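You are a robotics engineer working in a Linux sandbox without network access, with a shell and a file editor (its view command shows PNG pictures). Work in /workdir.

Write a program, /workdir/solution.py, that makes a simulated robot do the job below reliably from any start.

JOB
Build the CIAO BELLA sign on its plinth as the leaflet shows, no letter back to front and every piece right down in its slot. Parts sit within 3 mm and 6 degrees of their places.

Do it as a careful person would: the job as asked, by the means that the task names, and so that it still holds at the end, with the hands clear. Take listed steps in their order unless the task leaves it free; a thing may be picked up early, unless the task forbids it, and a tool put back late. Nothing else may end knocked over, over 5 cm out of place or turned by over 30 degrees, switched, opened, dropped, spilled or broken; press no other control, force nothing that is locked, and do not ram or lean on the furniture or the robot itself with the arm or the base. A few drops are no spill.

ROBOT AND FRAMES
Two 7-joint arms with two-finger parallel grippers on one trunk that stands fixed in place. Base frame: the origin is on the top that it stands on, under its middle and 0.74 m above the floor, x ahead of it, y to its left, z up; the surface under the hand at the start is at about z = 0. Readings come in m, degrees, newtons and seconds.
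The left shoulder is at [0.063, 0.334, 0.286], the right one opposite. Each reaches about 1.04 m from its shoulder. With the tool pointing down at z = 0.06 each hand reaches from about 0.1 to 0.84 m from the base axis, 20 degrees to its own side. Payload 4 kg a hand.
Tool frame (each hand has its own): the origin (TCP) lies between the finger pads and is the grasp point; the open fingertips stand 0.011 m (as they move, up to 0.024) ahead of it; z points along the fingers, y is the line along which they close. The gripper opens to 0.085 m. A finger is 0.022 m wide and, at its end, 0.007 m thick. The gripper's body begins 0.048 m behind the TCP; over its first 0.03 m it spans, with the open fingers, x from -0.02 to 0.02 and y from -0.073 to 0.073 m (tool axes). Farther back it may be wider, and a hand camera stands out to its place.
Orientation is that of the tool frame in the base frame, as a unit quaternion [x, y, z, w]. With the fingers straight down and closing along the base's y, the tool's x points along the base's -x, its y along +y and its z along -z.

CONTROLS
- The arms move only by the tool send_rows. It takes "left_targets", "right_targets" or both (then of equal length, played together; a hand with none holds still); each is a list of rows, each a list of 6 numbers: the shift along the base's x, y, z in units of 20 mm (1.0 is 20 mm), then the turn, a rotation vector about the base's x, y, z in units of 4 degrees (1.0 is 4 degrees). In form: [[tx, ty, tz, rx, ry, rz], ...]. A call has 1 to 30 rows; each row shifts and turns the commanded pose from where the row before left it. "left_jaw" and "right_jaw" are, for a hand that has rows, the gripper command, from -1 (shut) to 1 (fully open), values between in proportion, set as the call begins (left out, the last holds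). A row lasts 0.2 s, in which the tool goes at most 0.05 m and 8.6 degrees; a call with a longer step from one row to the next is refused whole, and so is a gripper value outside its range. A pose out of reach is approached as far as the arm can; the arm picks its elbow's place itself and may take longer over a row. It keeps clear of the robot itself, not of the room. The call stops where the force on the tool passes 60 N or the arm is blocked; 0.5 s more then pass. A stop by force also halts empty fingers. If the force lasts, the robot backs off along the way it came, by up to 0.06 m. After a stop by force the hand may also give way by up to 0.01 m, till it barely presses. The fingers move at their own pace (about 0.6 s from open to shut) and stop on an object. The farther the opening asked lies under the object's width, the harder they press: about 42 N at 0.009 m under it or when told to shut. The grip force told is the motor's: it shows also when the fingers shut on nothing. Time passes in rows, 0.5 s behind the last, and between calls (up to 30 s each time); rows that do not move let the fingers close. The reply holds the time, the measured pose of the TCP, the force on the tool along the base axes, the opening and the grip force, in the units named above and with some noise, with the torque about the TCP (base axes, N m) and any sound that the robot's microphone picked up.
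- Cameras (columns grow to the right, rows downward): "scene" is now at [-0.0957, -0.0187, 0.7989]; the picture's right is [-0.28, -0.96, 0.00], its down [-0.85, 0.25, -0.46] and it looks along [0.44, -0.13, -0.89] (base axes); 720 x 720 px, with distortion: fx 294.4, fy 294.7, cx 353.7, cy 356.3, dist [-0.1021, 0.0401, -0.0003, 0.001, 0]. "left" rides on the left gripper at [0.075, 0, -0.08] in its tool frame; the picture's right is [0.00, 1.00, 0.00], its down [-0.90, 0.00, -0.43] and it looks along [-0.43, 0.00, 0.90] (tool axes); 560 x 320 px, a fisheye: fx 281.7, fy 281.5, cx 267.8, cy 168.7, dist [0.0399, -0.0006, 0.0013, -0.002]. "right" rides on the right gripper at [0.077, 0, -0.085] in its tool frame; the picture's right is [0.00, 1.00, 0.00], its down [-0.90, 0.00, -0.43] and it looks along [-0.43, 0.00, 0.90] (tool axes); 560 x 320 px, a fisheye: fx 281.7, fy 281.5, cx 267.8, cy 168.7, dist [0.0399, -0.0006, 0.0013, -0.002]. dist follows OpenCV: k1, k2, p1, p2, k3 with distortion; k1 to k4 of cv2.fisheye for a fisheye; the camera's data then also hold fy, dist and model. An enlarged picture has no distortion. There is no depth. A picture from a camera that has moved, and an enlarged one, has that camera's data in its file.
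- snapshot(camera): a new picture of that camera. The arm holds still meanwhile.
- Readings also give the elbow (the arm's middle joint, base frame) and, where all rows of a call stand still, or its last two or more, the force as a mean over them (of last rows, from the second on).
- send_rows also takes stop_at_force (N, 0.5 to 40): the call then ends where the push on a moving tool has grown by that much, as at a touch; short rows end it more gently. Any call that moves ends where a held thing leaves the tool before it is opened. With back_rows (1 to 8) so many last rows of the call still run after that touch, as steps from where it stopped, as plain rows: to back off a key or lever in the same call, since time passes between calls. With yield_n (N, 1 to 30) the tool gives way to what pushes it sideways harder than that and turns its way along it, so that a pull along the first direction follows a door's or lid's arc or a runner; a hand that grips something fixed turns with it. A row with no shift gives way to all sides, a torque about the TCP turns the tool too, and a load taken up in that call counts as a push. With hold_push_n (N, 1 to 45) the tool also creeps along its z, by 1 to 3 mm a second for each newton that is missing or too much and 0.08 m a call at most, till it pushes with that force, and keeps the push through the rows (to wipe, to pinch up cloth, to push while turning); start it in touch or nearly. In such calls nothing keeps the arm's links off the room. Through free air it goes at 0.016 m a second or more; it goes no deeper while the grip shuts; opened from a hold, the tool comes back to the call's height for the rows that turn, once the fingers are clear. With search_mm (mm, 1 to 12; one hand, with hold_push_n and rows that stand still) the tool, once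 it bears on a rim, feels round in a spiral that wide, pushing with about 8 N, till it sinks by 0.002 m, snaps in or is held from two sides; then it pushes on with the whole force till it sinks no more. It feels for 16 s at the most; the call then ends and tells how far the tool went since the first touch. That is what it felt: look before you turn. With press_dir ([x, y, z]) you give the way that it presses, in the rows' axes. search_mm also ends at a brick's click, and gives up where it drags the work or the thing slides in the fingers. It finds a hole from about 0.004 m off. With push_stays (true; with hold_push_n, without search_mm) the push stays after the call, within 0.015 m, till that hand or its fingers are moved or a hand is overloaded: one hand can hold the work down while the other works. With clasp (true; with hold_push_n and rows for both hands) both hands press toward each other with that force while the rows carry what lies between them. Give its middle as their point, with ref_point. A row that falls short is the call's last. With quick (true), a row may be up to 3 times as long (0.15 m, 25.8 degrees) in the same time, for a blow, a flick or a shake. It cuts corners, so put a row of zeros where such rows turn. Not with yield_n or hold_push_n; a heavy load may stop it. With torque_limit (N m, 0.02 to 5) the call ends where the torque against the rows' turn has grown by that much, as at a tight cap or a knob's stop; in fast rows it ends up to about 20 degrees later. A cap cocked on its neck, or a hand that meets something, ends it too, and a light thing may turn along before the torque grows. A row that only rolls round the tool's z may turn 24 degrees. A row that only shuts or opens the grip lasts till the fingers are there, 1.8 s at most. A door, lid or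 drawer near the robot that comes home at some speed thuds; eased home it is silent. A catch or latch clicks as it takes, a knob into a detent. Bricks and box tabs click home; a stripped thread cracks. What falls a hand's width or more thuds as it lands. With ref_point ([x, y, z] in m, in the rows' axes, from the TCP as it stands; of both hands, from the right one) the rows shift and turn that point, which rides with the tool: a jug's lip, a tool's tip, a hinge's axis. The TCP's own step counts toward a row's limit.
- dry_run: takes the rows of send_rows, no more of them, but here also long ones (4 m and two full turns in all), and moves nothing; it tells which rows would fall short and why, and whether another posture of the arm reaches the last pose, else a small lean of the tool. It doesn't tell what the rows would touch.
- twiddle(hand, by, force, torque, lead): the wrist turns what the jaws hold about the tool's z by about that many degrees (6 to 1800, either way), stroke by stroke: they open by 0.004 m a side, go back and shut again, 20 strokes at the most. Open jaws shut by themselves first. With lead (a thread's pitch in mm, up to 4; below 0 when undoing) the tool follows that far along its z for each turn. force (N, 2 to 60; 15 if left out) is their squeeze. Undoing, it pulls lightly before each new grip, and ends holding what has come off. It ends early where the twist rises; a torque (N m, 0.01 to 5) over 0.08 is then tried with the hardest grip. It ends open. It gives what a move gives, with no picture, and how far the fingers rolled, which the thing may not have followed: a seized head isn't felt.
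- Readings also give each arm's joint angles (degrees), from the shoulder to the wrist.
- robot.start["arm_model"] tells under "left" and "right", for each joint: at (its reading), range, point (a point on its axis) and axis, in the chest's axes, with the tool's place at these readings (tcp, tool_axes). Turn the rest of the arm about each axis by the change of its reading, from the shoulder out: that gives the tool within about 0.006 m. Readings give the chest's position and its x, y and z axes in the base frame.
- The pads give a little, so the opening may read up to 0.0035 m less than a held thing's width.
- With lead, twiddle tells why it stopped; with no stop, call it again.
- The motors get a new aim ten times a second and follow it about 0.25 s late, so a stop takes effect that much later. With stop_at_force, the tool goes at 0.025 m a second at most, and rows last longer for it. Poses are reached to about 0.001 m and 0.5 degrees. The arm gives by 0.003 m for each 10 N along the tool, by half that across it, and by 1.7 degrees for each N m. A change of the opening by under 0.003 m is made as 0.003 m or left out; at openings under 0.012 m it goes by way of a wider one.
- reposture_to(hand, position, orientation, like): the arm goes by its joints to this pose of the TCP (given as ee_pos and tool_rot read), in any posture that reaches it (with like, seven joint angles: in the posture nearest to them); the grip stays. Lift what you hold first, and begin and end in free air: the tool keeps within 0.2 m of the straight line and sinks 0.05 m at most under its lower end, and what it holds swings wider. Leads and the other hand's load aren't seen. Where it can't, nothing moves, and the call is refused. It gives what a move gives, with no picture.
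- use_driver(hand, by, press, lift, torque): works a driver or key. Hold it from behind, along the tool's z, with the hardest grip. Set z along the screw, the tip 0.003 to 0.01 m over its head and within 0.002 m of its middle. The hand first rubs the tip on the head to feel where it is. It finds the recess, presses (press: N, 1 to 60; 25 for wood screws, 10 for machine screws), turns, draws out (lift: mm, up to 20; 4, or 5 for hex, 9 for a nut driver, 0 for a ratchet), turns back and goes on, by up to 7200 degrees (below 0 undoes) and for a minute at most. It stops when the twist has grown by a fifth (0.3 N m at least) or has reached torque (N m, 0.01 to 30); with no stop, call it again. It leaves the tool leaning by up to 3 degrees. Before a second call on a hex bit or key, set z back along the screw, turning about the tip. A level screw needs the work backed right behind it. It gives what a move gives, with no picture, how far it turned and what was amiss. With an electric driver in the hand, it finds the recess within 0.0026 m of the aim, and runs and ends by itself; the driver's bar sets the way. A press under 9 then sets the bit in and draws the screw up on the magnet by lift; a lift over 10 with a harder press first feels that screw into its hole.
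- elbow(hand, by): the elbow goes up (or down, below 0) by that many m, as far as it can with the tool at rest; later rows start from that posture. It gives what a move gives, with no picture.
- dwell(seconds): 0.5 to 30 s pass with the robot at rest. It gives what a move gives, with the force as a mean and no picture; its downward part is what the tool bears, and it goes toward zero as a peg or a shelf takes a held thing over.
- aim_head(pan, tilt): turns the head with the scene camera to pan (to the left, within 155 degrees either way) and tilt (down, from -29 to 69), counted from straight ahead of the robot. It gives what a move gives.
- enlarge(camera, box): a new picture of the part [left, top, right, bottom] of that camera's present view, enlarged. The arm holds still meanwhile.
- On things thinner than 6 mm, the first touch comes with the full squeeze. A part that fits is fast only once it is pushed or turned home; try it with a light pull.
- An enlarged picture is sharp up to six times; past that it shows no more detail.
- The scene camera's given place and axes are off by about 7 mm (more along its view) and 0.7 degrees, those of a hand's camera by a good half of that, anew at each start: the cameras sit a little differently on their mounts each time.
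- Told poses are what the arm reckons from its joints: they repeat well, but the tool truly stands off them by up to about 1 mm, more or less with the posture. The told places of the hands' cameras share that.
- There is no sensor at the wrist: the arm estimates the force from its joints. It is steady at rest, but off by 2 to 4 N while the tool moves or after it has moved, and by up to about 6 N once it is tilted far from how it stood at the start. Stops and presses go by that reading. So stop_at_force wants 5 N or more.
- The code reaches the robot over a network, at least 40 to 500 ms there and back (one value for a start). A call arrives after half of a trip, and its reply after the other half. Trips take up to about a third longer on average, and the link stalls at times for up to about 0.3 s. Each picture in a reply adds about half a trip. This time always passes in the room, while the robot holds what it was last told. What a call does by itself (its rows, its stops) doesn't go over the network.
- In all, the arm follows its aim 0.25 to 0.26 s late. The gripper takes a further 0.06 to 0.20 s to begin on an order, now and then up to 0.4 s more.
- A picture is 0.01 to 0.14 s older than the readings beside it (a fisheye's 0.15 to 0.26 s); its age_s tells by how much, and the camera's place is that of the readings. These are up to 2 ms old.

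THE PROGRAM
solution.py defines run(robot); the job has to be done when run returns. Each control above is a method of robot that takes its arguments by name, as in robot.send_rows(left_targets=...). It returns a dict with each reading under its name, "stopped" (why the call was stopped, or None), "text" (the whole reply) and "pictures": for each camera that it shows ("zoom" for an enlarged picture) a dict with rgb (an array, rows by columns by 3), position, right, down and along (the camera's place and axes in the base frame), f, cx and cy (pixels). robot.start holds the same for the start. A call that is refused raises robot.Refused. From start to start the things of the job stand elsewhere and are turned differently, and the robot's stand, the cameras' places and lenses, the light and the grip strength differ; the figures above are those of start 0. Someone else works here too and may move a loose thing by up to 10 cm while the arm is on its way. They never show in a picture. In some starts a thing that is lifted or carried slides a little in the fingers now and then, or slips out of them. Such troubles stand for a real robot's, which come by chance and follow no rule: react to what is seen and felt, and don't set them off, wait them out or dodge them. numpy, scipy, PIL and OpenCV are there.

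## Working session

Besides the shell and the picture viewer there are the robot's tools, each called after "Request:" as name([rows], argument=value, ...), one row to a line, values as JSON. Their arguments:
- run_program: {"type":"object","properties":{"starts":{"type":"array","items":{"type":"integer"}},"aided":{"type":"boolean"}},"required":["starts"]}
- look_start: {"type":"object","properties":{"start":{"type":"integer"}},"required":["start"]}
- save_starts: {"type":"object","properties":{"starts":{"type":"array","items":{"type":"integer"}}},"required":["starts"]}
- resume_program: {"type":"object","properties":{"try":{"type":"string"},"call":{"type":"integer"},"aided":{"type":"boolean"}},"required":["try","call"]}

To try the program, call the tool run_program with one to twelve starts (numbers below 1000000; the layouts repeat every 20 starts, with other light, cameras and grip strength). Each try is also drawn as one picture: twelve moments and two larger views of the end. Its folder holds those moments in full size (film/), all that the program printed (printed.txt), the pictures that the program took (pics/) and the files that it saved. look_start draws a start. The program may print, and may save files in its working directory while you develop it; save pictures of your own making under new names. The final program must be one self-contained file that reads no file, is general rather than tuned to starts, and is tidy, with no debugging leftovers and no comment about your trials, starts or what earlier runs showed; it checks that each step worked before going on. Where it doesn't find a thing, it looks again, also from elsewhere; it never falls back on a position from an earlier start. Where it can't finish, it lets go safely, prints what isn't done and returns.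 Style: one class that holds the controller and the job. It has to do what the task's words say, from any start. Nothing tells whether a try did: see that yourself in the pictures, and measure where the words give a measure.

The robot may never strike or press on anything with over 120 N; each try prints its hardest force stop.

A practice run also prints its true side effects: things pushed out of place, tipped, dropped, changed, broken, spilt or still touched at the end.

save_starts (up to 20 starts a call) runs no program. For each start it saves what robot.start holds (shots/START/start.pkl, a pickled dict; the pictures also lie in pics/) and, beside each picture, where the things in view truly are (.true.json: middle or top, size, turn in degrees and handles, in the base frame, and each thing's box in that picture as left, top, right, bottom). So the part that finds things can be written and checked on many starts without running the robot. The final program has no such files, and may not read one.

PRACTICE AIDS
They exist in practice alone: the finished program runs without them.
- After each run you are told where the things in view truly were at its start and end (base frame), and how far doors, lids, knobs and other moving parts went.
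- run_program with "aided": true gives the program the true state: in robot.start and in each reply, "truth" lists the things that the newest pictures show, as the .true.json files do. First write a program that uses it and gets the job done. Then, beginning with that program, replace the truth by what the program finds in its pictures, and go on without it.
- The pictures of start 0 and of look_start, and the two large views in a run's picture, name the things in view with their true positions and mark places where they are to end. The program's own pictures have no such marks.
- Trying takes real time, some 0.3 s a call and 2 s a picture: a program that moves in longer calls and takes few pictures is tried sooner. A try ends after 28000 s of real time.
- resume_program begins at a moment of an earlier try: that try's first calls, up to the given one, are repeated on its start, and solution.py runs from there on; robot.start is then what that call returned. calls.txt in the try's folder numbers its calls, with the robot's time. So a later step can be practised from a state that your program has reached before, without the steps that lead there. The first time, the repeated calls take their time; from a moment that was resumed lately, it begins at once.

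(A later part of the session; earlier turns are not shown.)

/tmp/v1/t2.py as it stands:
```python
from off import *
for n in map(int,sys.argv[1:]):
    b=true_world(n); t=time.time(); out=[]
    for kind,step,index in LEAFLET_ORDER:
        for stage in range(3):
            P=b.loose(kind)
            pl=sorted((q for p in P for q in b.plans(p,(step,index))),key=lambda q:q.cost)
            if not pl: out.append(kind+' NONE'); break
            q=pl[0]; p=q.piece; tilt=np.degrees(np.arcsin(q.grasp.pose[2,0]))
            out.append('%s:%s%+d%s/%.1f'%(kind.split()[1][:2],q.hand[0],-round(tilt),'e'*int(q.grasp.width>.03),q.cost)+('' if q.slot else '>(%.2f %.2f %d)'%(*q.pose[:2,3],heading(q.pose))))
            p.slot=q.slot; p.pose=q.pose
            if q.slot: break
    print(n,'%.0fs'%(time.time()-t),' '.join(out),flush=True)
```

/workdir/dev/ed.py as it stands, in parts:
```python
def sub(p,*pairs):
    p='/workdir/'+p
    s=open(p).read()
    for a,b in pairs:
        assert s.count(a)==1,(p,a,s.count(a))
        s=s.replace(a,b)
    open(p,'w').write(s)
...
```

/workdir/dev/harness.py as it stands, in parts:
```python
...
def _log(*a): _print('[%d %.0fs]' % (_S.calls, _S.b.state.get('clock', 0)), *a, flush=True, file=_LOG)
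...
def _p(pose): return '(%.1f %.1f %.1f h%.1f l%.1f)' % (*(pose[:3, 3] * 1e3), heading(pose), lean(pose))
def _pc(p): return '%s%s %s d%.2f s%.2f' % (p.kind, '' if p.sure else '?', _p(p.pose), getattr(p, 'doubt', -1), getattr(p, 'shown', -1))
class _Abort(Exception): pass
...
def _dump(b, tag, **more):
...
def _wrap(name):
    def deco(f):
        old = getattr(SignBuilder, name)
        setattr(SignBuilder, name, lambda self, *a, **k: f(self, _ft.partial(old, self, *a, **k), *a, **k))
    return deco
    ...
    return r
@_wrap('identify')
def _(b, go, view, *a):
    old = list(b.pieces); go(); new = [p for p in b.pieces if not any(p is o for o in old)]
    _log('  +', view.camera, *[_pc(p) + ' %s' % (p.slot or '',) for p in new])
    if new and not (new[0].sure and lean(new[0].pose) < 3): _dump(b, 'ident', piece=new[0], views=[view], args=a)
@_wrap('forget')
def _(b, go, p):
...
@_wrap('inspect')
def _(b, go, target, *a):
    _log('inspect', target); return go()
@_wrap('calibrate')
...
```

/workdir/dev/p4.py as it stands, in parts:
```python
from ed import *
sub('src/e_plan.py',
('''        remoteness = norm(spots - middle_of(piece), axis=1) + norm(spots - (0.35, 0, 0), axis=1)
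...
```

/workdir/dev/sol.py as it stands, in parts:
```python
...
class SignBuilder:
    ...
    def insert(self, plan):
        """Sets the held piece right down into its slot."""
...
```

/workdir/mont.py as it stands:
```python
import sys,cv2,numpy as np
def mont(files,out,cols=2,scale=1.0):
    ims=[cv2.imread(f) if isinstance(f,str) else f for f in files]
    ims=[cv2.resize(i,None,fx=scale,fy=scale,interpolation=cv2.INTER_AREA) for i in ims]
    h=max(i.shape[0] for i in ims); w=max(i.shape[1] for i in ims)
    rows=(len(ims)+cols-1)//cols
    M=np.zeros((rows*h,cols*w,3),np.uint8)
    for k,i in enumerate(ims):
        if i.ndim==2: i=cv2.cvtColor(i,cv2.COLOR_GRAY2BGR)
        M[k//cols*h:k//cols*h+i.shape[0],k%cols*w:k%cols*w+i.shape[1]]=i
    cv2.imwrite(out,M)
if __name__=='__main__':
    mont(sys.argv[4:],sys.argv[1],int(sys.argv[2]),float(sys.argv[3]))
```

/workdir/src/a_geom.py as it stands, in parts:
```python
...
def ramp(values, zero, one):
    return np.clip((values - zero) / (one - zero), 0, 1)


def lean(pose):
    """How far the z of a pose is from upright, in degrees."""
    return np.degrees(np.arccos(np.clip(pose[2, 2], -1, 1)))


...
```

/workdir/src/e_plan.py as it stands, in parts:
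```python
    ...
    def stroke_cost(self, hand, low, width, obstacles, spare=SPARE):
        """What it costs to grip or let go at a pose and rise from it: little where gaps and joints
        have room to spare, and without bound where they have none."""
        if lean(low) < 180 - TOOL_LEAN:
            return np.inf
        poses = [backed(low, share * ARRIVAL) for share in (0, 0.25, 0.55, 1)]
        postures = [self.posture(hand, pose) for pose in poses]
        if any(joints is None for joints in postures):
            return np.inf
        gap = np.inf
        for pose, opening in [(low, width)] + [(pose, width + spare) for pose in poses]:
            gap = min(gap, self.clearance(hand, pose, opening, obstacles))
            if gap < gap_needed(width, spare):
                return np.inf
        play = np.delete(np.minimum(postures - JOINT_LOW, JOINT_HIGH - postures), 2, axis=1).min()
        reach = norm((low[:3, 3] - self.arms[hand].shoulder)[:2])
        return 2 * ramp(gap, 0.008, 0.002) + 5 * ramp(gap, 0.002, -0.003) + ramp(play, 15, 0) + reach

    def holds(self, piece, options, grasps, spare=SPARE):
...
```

```bash
cd /workdir; cat src/f_job.py; cat build.sh dev/x_mix.py dev/sum.sh
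```

```text
    # Handling a piece.

    def sight_loose(self, hand, piece):
        """Measures a loose piece with a hand's camera, and makes sure that it is still there. A
        leaning one is also fitted to the pictures that it was found in."""
        view = self.look(hand, ball(middle_of(piece), 0.065))
        self.refit([view, *piece.views], piece, self.loose_guesses(piece), 0.1)
        piece.views = []
        if piece.doubt > (LOST_DOUBT if lean(piece.pose) < 3 else SURE_DOUBT):
            self.forget(piece)
            self.scan(self.look(hand))
            self.lose(piece, "is not where it was")

    def sight_plinth(self, close, far, slot):
        """Measures where the plinth is from a hand over a slot. Returns whether it is about where
        it was; if not, it is sought anew."""
        plinth = self.plinth
        expect(plinth, estimate(squared(plinth.pose), error((3, 3, 0.7), (0.15, 0.15, 1)),
                                slot_pose(*slot)))
        self.fit([close], [plinth], [plinth], (6, 4, 3, 2))
        if self.shows_plinth(far) or self.agreement(close, plinth) > 0.75:
            return True
        self.find_plinth(self.overview())
        return False

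    def sight_held(self, slot=None):
        """Measures how the held piece sits in the fingers, in which it may have slid, and over a
        slot also where the plinth is. Returns whether the plinth is where it was."""
        piece, hand = self.held, self.held.hand
        around = ball(middle_of(piece), 0.055)
        if slot:
            around = np.vstack([around, ball(self.seat(slot)[:3, 3], 0.06)])
        close, far = views = [self.look(camera, around) for camera in (hand, "scene")]
        expect(far.error, estimate(IDENTITY, error(2, 0.1)))
        if slot and not self.sight_plinth(close, far, slot):
            return False
        self.refit(views, piece, slid_guesses(self.tool(hand), piece.grip))
        things = [piece, self.plinth] if slot else [piece]
        self.fit(views, things, things + [far.error], (2, 1.5, 1))
        piece.grip = inv(self.tool(hand)) @ piece.pose
        require(piece.doubt < LOST_DOUBT, f"the {piece.kind} sits amiss in the fingers")
        return True

    def approach(self, plan):
        """Brings a hand over its grasp. Returns whether it is there and can go down to it."""
        pose = plan.piece.pose @ plan.grasp.pose
        goal = self.posture(plan.hand, backed(pose, APPROACH))
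        return (goal is not None and self.send(plan.hand, goal, plan.grasp.width + plan.spare)
                and self.in_reach(plan.hand, [pose]))

    def take(self, plan):
        """Grips a piece and lifts it."""
        hand, piece, grasp = plan.hand, plan.piece, plan.grasp
        self.sight_loose(hand, piece)
        low = piece.pose @ grasp.pose
        gap = self.clearance(hand, low, grasp.width + plan.spare, self.obstacles(hand, piece))
        require(gap > gap_needed(grasp.width, plan.spare) - 0.002,
                f"there is no room for the fingers at the {piece.kind}")
        self.slide(hand, backed(low, APPROACH))
        if self.slide(hand, low, stop_at_force=10):
            self.lose(piece, "is out of the fingers' reach, for they met something")
        self.stay(hand, 0)
        if abs(self.opening(hand) - grasp.width + 0.001) > 0.004:
            self.lose(piece, "is not between the fingers as it should be")
        self.held, piece.hand, piece.grasp, piece.grip = piece, hand, grasp, inv(grasp.pose)
        lift = [backed(self.aim[hand], z * MM) for z in (3, 9, 18, 30, 50, 75, 96)]
        require(not self.follow(hand, lift), f"the {piece.kind} does not come along")

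    def drag(self, plan):
        """Presses lightly on a piece with the shut fingers, and draws it along."""
        hand, piece, offset = plan.hand, plan.piece, (plan.pose - plan.piece.pose)[:3, 3]
        self.sight_loose(hand, piece)
        low = piece.pose @ plan.grasp.pose
        self.slide(hand, backed(low, APPROACH), opening=0)
        self.slide(hand, backed(low, 0.015), 0.015)
        if self.slide(hand, shift(z=-0.008) @ low, 0.004, stop_at_force=5):
            self.slide(hand, shift(*offset) @ self.aim[hand], norm(offset) / 29, hold_push_n=5,
                       press_dir=[0, 0, -1])
        self.slide(hand, backed(self.aim[hand], APPROACH), 0.015)
        self.forget(piece)
        self.lost_at = middle_of(piece) + offset

    def carry(self, pose):
        """Takes the held piece to high over a pose."""
        piece = self.held
        goal = self.posture(piece.hand, backed(pose @ inv(piece.grip), ARRIVAL))
        require(goal is not None and self.travel(piece.hand, goal),
                f"there is no clear way for the {piece.kind}")

    def let_go(self, hand):
        """Opens the fingers a little and rises."""
        self.held = None
        self.stay(hand, self.opening(hand) + SPARE + 0.001)
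        self.slide(hand, backed(self.aim[hand], APPROACH), 0.015)

    def line_up(self, slot, over):
        """Brings the held piece to just over its slot. Returns whether it is there, in line."""
        piece, hand = self.held, self.held.hand
        opening, obstacles = piece.grasp.width + SPARE, self.obstacles(hand, piece)
        for _ in range(3):
            require(self.clearance(hand, over(0), opening, obstacles) > -0.001,
                    f"there is no room for the fingers at the {piece.kind}'s slot")
            high = over(max(self.aim[hand][2, 3] - over(0)[2, 3], HOVER))
            stopped = self.follow(hand, line(self.aim[hand], high) + line(high, over(HOVER), 0.02))
            require(not stopped, f"the {piece.kind} met something on its way down")
            if not self.sight_held(slot):
                return False
            distance, angle = apart(self.tool(hand), over(HOVER))
            if distance < 0.003 and angle < 2:
                break
        return not self.slide(hand, over(TAB + 0.003), 0.01)

    def push_home(self, over):
        """Lowers the held piece into its slot, feeling round for that if need be, and presses it
        down. Returns whether it sank as far as it should; if not, it is drawn out again."""
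        hand = self.held.hand
        self.slide(hand, over(-0.002), 0.004, stop_at_force=6)
        for push in ({"hold_push_n": 10}, {"hold_push_n": 12, "search_mm": 3}):
            self.stay(hand, press_dir=[0, 0, -1], **push)
            if abs(self.tool(hand)[2, 3] - over(0)[2, 3]) < TAB / 3:
                return True
        self.slide(hand, shift(z=HOVER) @ self.aim[hand], 0.01)
        return False

    def insert(self, plan):
        """Sets the held piece right down into its slot."""
        piece, slot = self.held, plan.slot
        seat = inv(self.plinth.pose) @ plan.pose

        def over(height):
            return shift(z=height) @ self.plinth.pose @ seat @ inv(piece.grip)

        for _ in range(3):
            self.carry(self.plinth.pose @ seat)
            if self.sight_held(slot) and self.line_up(slot, over) and self.push_home(over):
                piece.slot = slot
                self.carry_along()
                self.let_go(piece.hand)
                return
        raise RuntimeError(f"the {piece.kind} does not go into its slot")

    def set_down(self, plan):
        """Puts the held piece down on the table."""
        piece, hand = self.held, self.held.hand
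        self.carry(plan.pose)
        self.sight_held()
        for _ in range(3):
            low = rested(piece.model, plan.pose) @ inv(piece.grip)
            if self.aim[hand][2, 3] > low[2, 3] + 0.03:
                self.follow(hand, line(self.aim[hand], backed(low, ARRIVAL))
                            + line(backed(low, ARRIVAL), backed(low, 0.025), 0.025))
            touched = self.slide(hand, shift(z=-0.005) @ low, 0.004, stop_at_force=7)
            self.sight_held()
            if touched and moved(piece.pose, piece.model.hull)[:, 2].min() < 0.004:
                break
        piece.pose = rested(piece.model, frame(piece.pose[:3, 3], plan.pose[:3, :3]))
        self.let_go(hand)

    def carry_out(self, plan):
        if plan.grasp.width == 0:
            self.drag(plan)
        else:
            self.take(plan)
            (self.insert if plan.slot else self.set_down)(plan)

    def put_aside(self):
        """Stands the held piece on the table, or else puts it there as it is held."""
        piece = self.held
        self.slide(piece.hand, backed(self.aim[piece.hand], 0.03), 0.01)
        grasp = SimpleNamespace(pose=inv(piece.grip), width=piece.grasp.width)
        hold = [hold_with(piece.hand, grasp, piece.pose, 0)]
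        plans = (self.parkings(piece, hold, [IDENTITY])
                 or self.parkings(piece, hold, [frame((0, 0, 0), piece.pose[:3, :3])]))
        require(plans, f"there is no free place for the {piece.kind}")
        self.set_down(min(plans, key=lambda plan: plan.cost))

    def lower_blindly(self):
        """Lowers the held piece onto whatever is under it."""
        piece, hand = self.held, self.held.hand
        floor = rested(piece.model, piece.pose, -0.005) @ inv(piece.grip)
        self.slide(hand, floor, 0.005, stop_at_force=7)
        self.forget(piece)
        self.let_go(hand)

    def free_hands(self):
        """Puts down what is held, and takes the hands up out of tight places."""
        for way in (self.put_aside, self.lower_blindly):
            with suppress(*self.troubles):
                if self.held:
                    way()
        for hand in HANDS:
            with suppress(*self.troubles):
                if self.aim[hand][2, 3] < 0.18:
                    self.let_go(hand)

    # The job.

    def get_ready(self):
        """Clears the view, and learns the lie of the table and how the cameras sit."""
        for hand in HANDS:
            self.slide(hand, shift(z=max(0, 0.35 - self.aim[hand][2, 3])) @ self.aim[hand])
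        for hand in HANDS:
            self.rest(hand)
        self.survey()
        self.calibrate()
        self.take_stock()
        self.seek(KINDS)
        for piece in self.pieces:
            in_unknown_holder = piece.colour != "yellow" and not self.support(middle_of(piece))
            if in_unknown_holder and len(self.holders) < 2:
                self.inspect(middle_of(piece)[None], (180, 90, -90, 0))

    def move_piece(self, kind, slot):
        """Takes a piece of a kind into a slot, or a stage nearer to it. Of two, one that has
        fallen or stands on the plinth goes first, for it may be in the way."""
        def rank(plan):
            astray = lean(plan.piece.pose) > 10 or plan.piece.pose[2, 3] > STEPS["low"][2]
            return not astray, plan.cost

        self.seek([kind])
        if self.is_filled(slot):
            return
        require(self.loose(kind), f"the {kind} is not to be found")
        plans = sorted((plan for piece in self.loose(kind) for plan in self.plans(piece, slot)),
                       key=rank)
        for plan in plans or self.clearings(kind, slot):
            plan.grasp.cost += 1  # stays if this goes wrong, so that other grasps get their turn
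            if self.approach(plan):
                self.carry_out(plan)
                plan.grasp.cost -= 1
                return
        raise RuntimeError(f"no hand can get at the {kind}")

    def attempt(self, step, *arguments):
        """Does a step, and frees the hands if it goes wrong. Returns whether it went well."""
        try:
            step(*arguments)
        except self.troubles as trouble:
            print(f"Setback: {trouble}.")
            self.free_hands()
            return False
        return True

    def succeeds(self, step):
        """Tries a step that looks over the table, if need be again with the head turned aside."""
        for pan in HEAD_PANS:
            self.turn_head(pan)
            if self.attempt(step):
                return True
        return False

    def build(self):
        """Works on the first empty slot in the leaflet's order, after a fresh look each time."""
        tries, ready = Counter(), self.succeeds(self.get_ready)
        while (checked := ready and self.succeeds(self.take_stock)):
            empty = [(kind, slot) for kind, slot in LEAFLET_ORDER if not self.is_filled(slot)]
            kind, slot = next((step for step in empty if tries[step] < PATIENCE), (None, None))
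            if kind is None:
                break
            tries[kind, slot] += 1 if self.attempt(self.move_piece, kind, slot) else 2
        self.report(checked)

    def report(self, checked):
        undone = [] if checked else ["the last look at the sign"]
        undone += [f"the {kind} in slot {index + 1} of the {step} step"
                   for kind, (step, index) in LEAFLET_ORDER if not self.is_filled((step, index))]
        print(f"Not done: {', '.join(undone)}." if undone else "The sign is built.")


def run(robot):
    SignBuilder(robot).build()
#!/bin/bash
# build.sh          -> solution.py (final) and dev/sol.py
# build.sh dev [f]  -> solution.py with the harness (and an experiment file) appended
cd /workdir
cat src/[a-z]_*.py > dev/sol.py
if [ "$1" = dev ]; then cat dev/sol.py dev/harness.py $2 > solution.py; elif [ "$1" = final ]; then cp dev/sol.py solution.py; fi


# ---- experiment: open the fingers by force at a random moment of some carries
_S.limit = 2300
_R = _rnd.Random(int(_os.path.basename(_os.getcwd()).split('start')[-1]) * 7 + 1)
_D = SimpleNamespace(due=None, seen=set(), count=0)
@_wrap('move_piece')
def _(b, go, kind, slot):
    _D.due = None
    if slot not in _D.seen and _N % 4 and _D.count < 4 and _R.random() < .4: _D.due = _R.choice([1, 1, 1, 1, 1, 2, 2, 0]); _D.count += 1
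    _D.seen.add(slot)
    return go()
_follow = SignBuilder.follow
def _dropping(b, hand, path, opening=None, **o):
    if b.held and _D.due is not None and not o:
        _D.due -= 1
        if _D.due < 0:
            _D.due = None; k = _R.randint(min(4, len(path)) if len(path) == 7 else 1, len(path))
            _follow(b, hand, path[:k]); _log('DROP', b.held.kind, _p(b.held.pose))
            b.robot.send_rows(**{hand + '_targets': [[0] * 6] * 3, hand + '_jaw': 2 * (b.opening(hand) + .005) / .085 - 1})
            return _follow(b, hand, (path[k:] + [path[-1]] * 3)[:3], 0)
    return _follow(b, hand, path, opening, **o)
SignBuilder.follow = _dropping
@_wrap('survey')
def _(b, go):
    r = go()
    if len(b.lost_at) and _S.truth and getattr(_D, 'last', None) is not b.lost_at:
        _D.last = b.lost_at
        b.robot.enlarge(camera='scene', box=[0, 0, 720, 720])
        _log('TRUTH', *['%s %s %s' % (t['name'], t['centre'], t.get('yaw')) for t in _S.truth if ('letter' in t['name'] and 'holder' not in t['name'] or 'lemon' in t['name']) and not any(norm(np.subtract(t['centre'][:2], middle_of(p)[:2])) < .012 for p in b.pieces)])
    return r
_N = int(_os.path.basename(_os.getcwd()).split('start')[-1])
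if _N % 4 == 0:
    HEAD_PANS = (15, -15, 0)
    @_wrap('succeeds')
    def _(b, go, step):
        global HEAD_PANS
        HEAD_PANS = HEAD_PANS[1:] + HEAD_PANS[:1]; _log('pan', HEAD_PANS[0])
        return go()
#!/bin/bash
# summary of a run's log
for d in "$@"; do echo "== $d"; grep -v "survey\|reposture.*True\|  loose\|  held\|  follow\|  + \|  check\|forget" $d/log.txt | cut -c1-190
python3 - $d/log.txt <<'P'
import sys,re
import numpy as np
for l in open(sys.argv[1]):
    m=re.search(r'held d(\S+) slid \[(.*?)\] \[(.*?)\]',l)
    if m:
        v=np.array(m.group(2).split(),float); a=np.array(m.group(3).split(),float)
        if np.abs(v).max()>3.5 or np.abs(a).max()>5 or float(m.group(1))>.3: print(l.strip()[:150])
    m=re.search(r'loose .* d(\S+) s',l)
    if m and float(m.group(1))>.35: print(l.strip()[:150])
    if 'follow 12' in l: print(l.strip()[:150])
print([l for l in open(sys.argv[1]) if '  check' in l][-1:])
P
done
```

```bash
cd /workdir; cat dev/ed.py; python - <<'E'
import sys; sys.path.insert(0,'dev')
from ed import *
sub('src/e_plan.py',("""        return 2 * ramp(gap, 0.008, 0.002) + 5 * ramp(gap, 0.002, -0.003) + ramp(play, 15, 0) + reach
""","""        tightness = 2 * ramp(gap, 0.008, 0.002) + 5 * ramp(gap, 0.002, -0.003)
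        return tightness + ramp(play, 15, 0) + reach
"""))
sub('dev/harness.py',("""@_wrap('identify')
def _(b, go, view, *a):
    old = list(b.pieces); go(); new = [p for p in b.pieces if not any(p is o for o in old)]
    _log('  +', view.camera, *[_pc(p) + ' %s' % (p.slot or '',) for p in new])
    if new and not (new[0].sure and lean(new[0].pose) < 3): _dump(b, 'ident', piece=new[0], views=[view], args=a)
""","""@_wrap('adopt')
def _(b, go, cands, views):
    go(); p = b.pieces[-1]
    _log('  +' if p.sure and lean(p.pose) < 3 else 'ADOPT', views[0].camera, len(views), _pc(p) + ' %s' % (p.slot or '',), 'riv', *['%s %.2f' % (r.kind, r.doubt) for r in p.rivals])
    if not (p.sure and lean(p.pose) < 3): _dump(b, 'ident', piece=p, views=views)
"""),
("'' if p.sure else '?'","'' if getattr(p, 'sure', 0) else '?'"),
("""def _(b, go, target, *a):
    _log('inspect', target); return go()""","""def _(b, go, points, *a):
    _log('inspect', points.mean(axis=0)); r = go()
    if r is None: _log('  no vantage')
    return r"""))
E
grep -n "rivals\|views" dev/off.py | head; cat /tmp/o1.txt | tail -8; cat /tmp/o2.txt | tail -12; ps aux | grep python | head; cat dev/t2.py
```

```text
def sub(p,*pairs):
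    p='/workdir/'+p
    s=open(p).read()
    for a,b in pairs:
        assert s.count(a)==1,(p,a,s.count(a))
        s=s.replace(a,b)
    open(p,'w').write(s)
def between(p,a,b,new):
    p='/workdir/'+p
    s=open(p).read(); assert s.count(a)==1,(a,s.count(a))
    i=s.index(a); j=s.index(b,i+1) if b else len(s)
    open(p,'w').write(s[:i]+new+s[j:])
26:            out.append(SimpleNamespace(**vars(estimate(pose,error((3,3,1),(.3,.3,3)))),kind=k,colour=k.split()[0],model=b.models[k.split()[1]],slot=None,sure=True,views=[]))
    136 scene new  pink L? (277 24 62) h-91 l23 d0.13 s1.00 riv [0.5, 0.51] 22s
    147 left pool pink L (275 24 66) h-91 l23 d0.11 s1.00 riv [0.45, 0.51] 57s
== 025_start71 293 pink L  pink l letter [0.223, 0.466, 0.034] -67.0 | old looks 2
    301 scene new  pink L? (222 472 31) h-66 l120 d0.18 s0.58 riv [0.45, 0.57] 22s
    307 left pool pink L (221 471 32) h-67 l121 d0.17 s1.00 riv [0.52, 0.55] 42s
== 025_start71 619 yellow lemon  wooden lemon [0.225, 0.084, 0.031] 169.0 | old looks 3
    626 scene new  yellow lemon? (236 82 37) h-9 l52 d0.36 s0.81 riv [0.41, 0.42] 14s
    633 left pool yellow lemon (232 82 35) h-12 l66 d0.20 s0.87 riv [0.54, 0.56] 48s
== 025_start75 116 pink E  pink e letter [0.286, 0.371, 0.041] -146.0 | old looks 9
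    125 scene new  pink E? (298 372 34) h-147 l108 d0.16 s0.55 riv [0.43, 0.53] 22s
    131 left pool pink E? (295 370 39) h-145 l109 d0.26 s0.54 riv [0.6, 0.73] 60s
    136 left pool pink E? (295 370 39) h-147 l109 d0.26 s0.54 riv [0.58, 0.86] 103s
    141 left pool pink E (294 370 39) h-147 l109 d0.26 s0.83 riv [0.51, 0.62] 152s
== 025_start75 348 pink E  pink e letter [0.408, -0.005, 0.009] -26.0 | old looks 2
    362 right new  pink E (413 2 8) h-26 l91 d0.22 s0.97 riv [0.49, 0.5] 24s
== 025_start75 427 pink L  pink l letter [0.275, 0.029, 0.059] -90.0 | old looks 3
    436 scene new  pink L? (278 26 63) h-90 l19 d0.15 s0.97 riv [0.5, 0.52] 24s
    442 left pool pink L (276 26 67) h-90 l19 d0.17 s0.97 riv [0.62, 0.62] 60s
== 025_start77 366 blue O  blue o letter [0.33, 0.054, 0.024] 90.0 | old looks 10
    381 right new  blue O? (330 63 40) h93 l17 d0.43 s0.89 riv [0.54, 0.54] 13s
agent     9736  0.0  0.0   4320  2688 ?        S    23:14   0:00 grep python
from off import *
for n in map(int,sys.argv[1:]):
    b=true_world(n); t=time.time(); out=[]
    b.lens['scene']['position']=[-.0957,0,.8]
    for kind,slot in LEAFLET_ORDER:
        for stage in range(3):
            P=b.loose(kind)
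            pl=sorted((q for p in P for q in b.plans(p,slot)),key=lambda q:q.cost)
            k=0 if pl else None
            if k is None: out.append(kind+' NONE(%d)'%len(pl)); break
            q=pl[k]; p=q.piece; tilt=180-lean(q.grasp.pose)
            out.append('%s:%s%d%s/%.1f'%(kind.split()[1][:2],q.hand[0],round(tilt),'e'*int(q.grasp.width>.03),q.cost)+'!'*k+('' if q.slot else '>(%.2f %.2f %d l%d)'%(*q.pose[:2,3],heading(q.pose),lean(q.pose))))
            p.slot=q.slot; p.pose=q.pose
            if q.slot: break
    print(n,'%.0fs'%(time.time()-t),' '.join(out),flush=True)
```

```bash
cd /workdir; sed -i 's/sure=True,views=\[\]))/sure=True,views=[],rivals=[]))/' dev/off.py; ./build.sh; cd dev; timeout 550 python t2.py 0 1 2 3 4 5 6 7 8 9 2>&1 | cut -c1-260; tail -12 /tmp/o2.txt
```

```text
0 42s B:r12/3.2 E:l0/1.4 L:l0/1.6 L:r32/5.2>(0.46 0.03 -59 l0) L:l0/1.7 A:r0/5.6>(0.42 -0.57 -90 l0) A:r12/3.4 C:l0/1.1 I:r22/2.3 A:l0/1.4 O:r0/1.4 le:r0/1.2 le:r0/1.1
1 53s B:r52/5.8>(0.42 -0.34 -59 l0) B:r0/1.6 E:r0/2.4 L:l0/1.7 L:r0/2.0 A:r32/5.2>(0.42 -0.34 -90 l0) A:r0/1.9 C:r12/1.7 I:l12/2.3 A:l42/5.8>(0.38 0.42 -59 l0) A:l0/1.2 O:r32/4.1 le:l0/1.1 le:r0/1.3
2 42s B:r0/1.8 E:r0/1.8 L:r0/1.3 L:l0/1.6 A:r0/2.0 C:l0/1.0 I:r0/1.6 A:l0/1.8 O:r12/1.9 le:l0/1.2 le:r0/1.8
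3 46s B:r0/1.6 E:r0/1.3 L:l0/1.5 L:r0/2.0 A:r12/3.5 C:l0/1.0 I:r0/1.0 A:r0/1.3 O:r0/1.2 le:r12/1.6 le:r42/3.7
4 66s B:r52/5.4>(0.38 -0.35 90 l0) B:r0/1.6 E:l22/5.1>(0.34 0.21 119 l0) E:l0/1.4 L:l0/1.7 L:r0/2.0 A:r32/6.1>(0.38 -0.35 -59 l0) A:l12/3.1 C:r0/1.4 I:r42/6.5>(0.38 -0.35 -90 l0) I:r0/1.1 A:l42/5.9>(0.26 0.25 -149 l0) A:r0/1.3 O:l52/4.7>(0.22 0.25 -30 l0) O:r0
5 54s B:l0/2.2 E:l0/2.1 L:l0/1.3 L:r0/1.3 A:r0/1.5 C:l0/0.9 I:l0/1.3 A:l0/1.4 O:l0/1.8 le:l0/1.3 le:r12/2.1
6 48s B:r0/1.9 E:l0/1.4 L:l0/1.6 L:r0/4.9>(0.50 0.14 0 l0) L:l0/1.9 A:r0/6.0>(0.50 0.14 -90 l0) A:l12/3.3 C:r0/1.0 I:r0/1.8 A:r0/1.8 O:r0/1.8 le:r0/1.2 le:r45e/6.8>(0.42 -0.46 0 l0) le:r0/1.5
7 37s B:l12/4.3 E:r12/4.5>(0.38 0.21 29 l0) E:l0/1.3 L:r0/2.0 L:r0/2.5 A:r12/3.7 C:r0/1.5 I:r32/3.4 A:l32/3.8 O:l42/5.1>(0.22 0.25 -90 l0) O:r0/1.3 le:l0/1.1 le:l0/1.7
8 32s B:l12/3.9 E:l22/4.1 L:r0/1.6 L:l0/2.1 A:l0/1.7 C:l0/0.9 I:l0/1.1 A:l0/1.1 O:l0/1.1 le:l0/1.4 le:l22/1.6
9 34s B:r0/2.2 E:r0/1.7 L:r0/1.3 L:l0/1.6 A:r0/1.9 C:l0/1.0 I:r0/1.8 A:r12/1.9 O:r0/1.4 le:r0/1.2 le:r0/1.2
    381 right new  blue O? (330 63 40) h93 l17 d0.43 s0.89 riv [0.54, 0.54] 13s
    390 left new  blue O? (324 61 48) h91 l1 d0.41 s0.58 riv [0.47, 0.48] 52s
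    394 left pool blue O (330 66 35) h91 l13 d0.32 s0.81 riv [0.42, 0.42] 83s
== 025_start78 113 pink B  pink b letter [0.408, 0.024, 0.034] 0.0 | old looks 2
    121 scene new  pink B? (404 25 23) h-172 l95 d0.26 s0.50 riv [0.31, 0.32] 27s
    128 left pool pink B (402 23 38) h-0 l52 d0.21 s1.00 riv [0.29, 0.29] 74s
== 025_start78 140 pink B  pink b letter [0.416, 0.024, 0.023] 179.0 | old looks 2
    149 scene new  pink B? (409 24 20) h9 l99 d0.15 s0.57 riv [0.18, 0.24] 6s
    156 left pool pink B (409 24 22) h-169 l96 d0.15 s1.00 riv [0.26, 0.28] 26s
== 025_start78 166 pink B  pink b letter [0.405, 0.027, 0.009] -102.0 | old looks 4
    186 left new  pink B? (397 29 8) h-102 l89 d0.18 s0.53 riv [0.31, 0.43] 26s
    190 left pool pink B (397 29 8) h-102 l90 d0.19 s1.00 riv [0.36, 0.37] 50s
```

```bash
cd /workdir; ./build.sh dev dev/x_mix.py; python -c "import ast;ast.parse(open('solution.py').read())"
```

```text
(no output)
```

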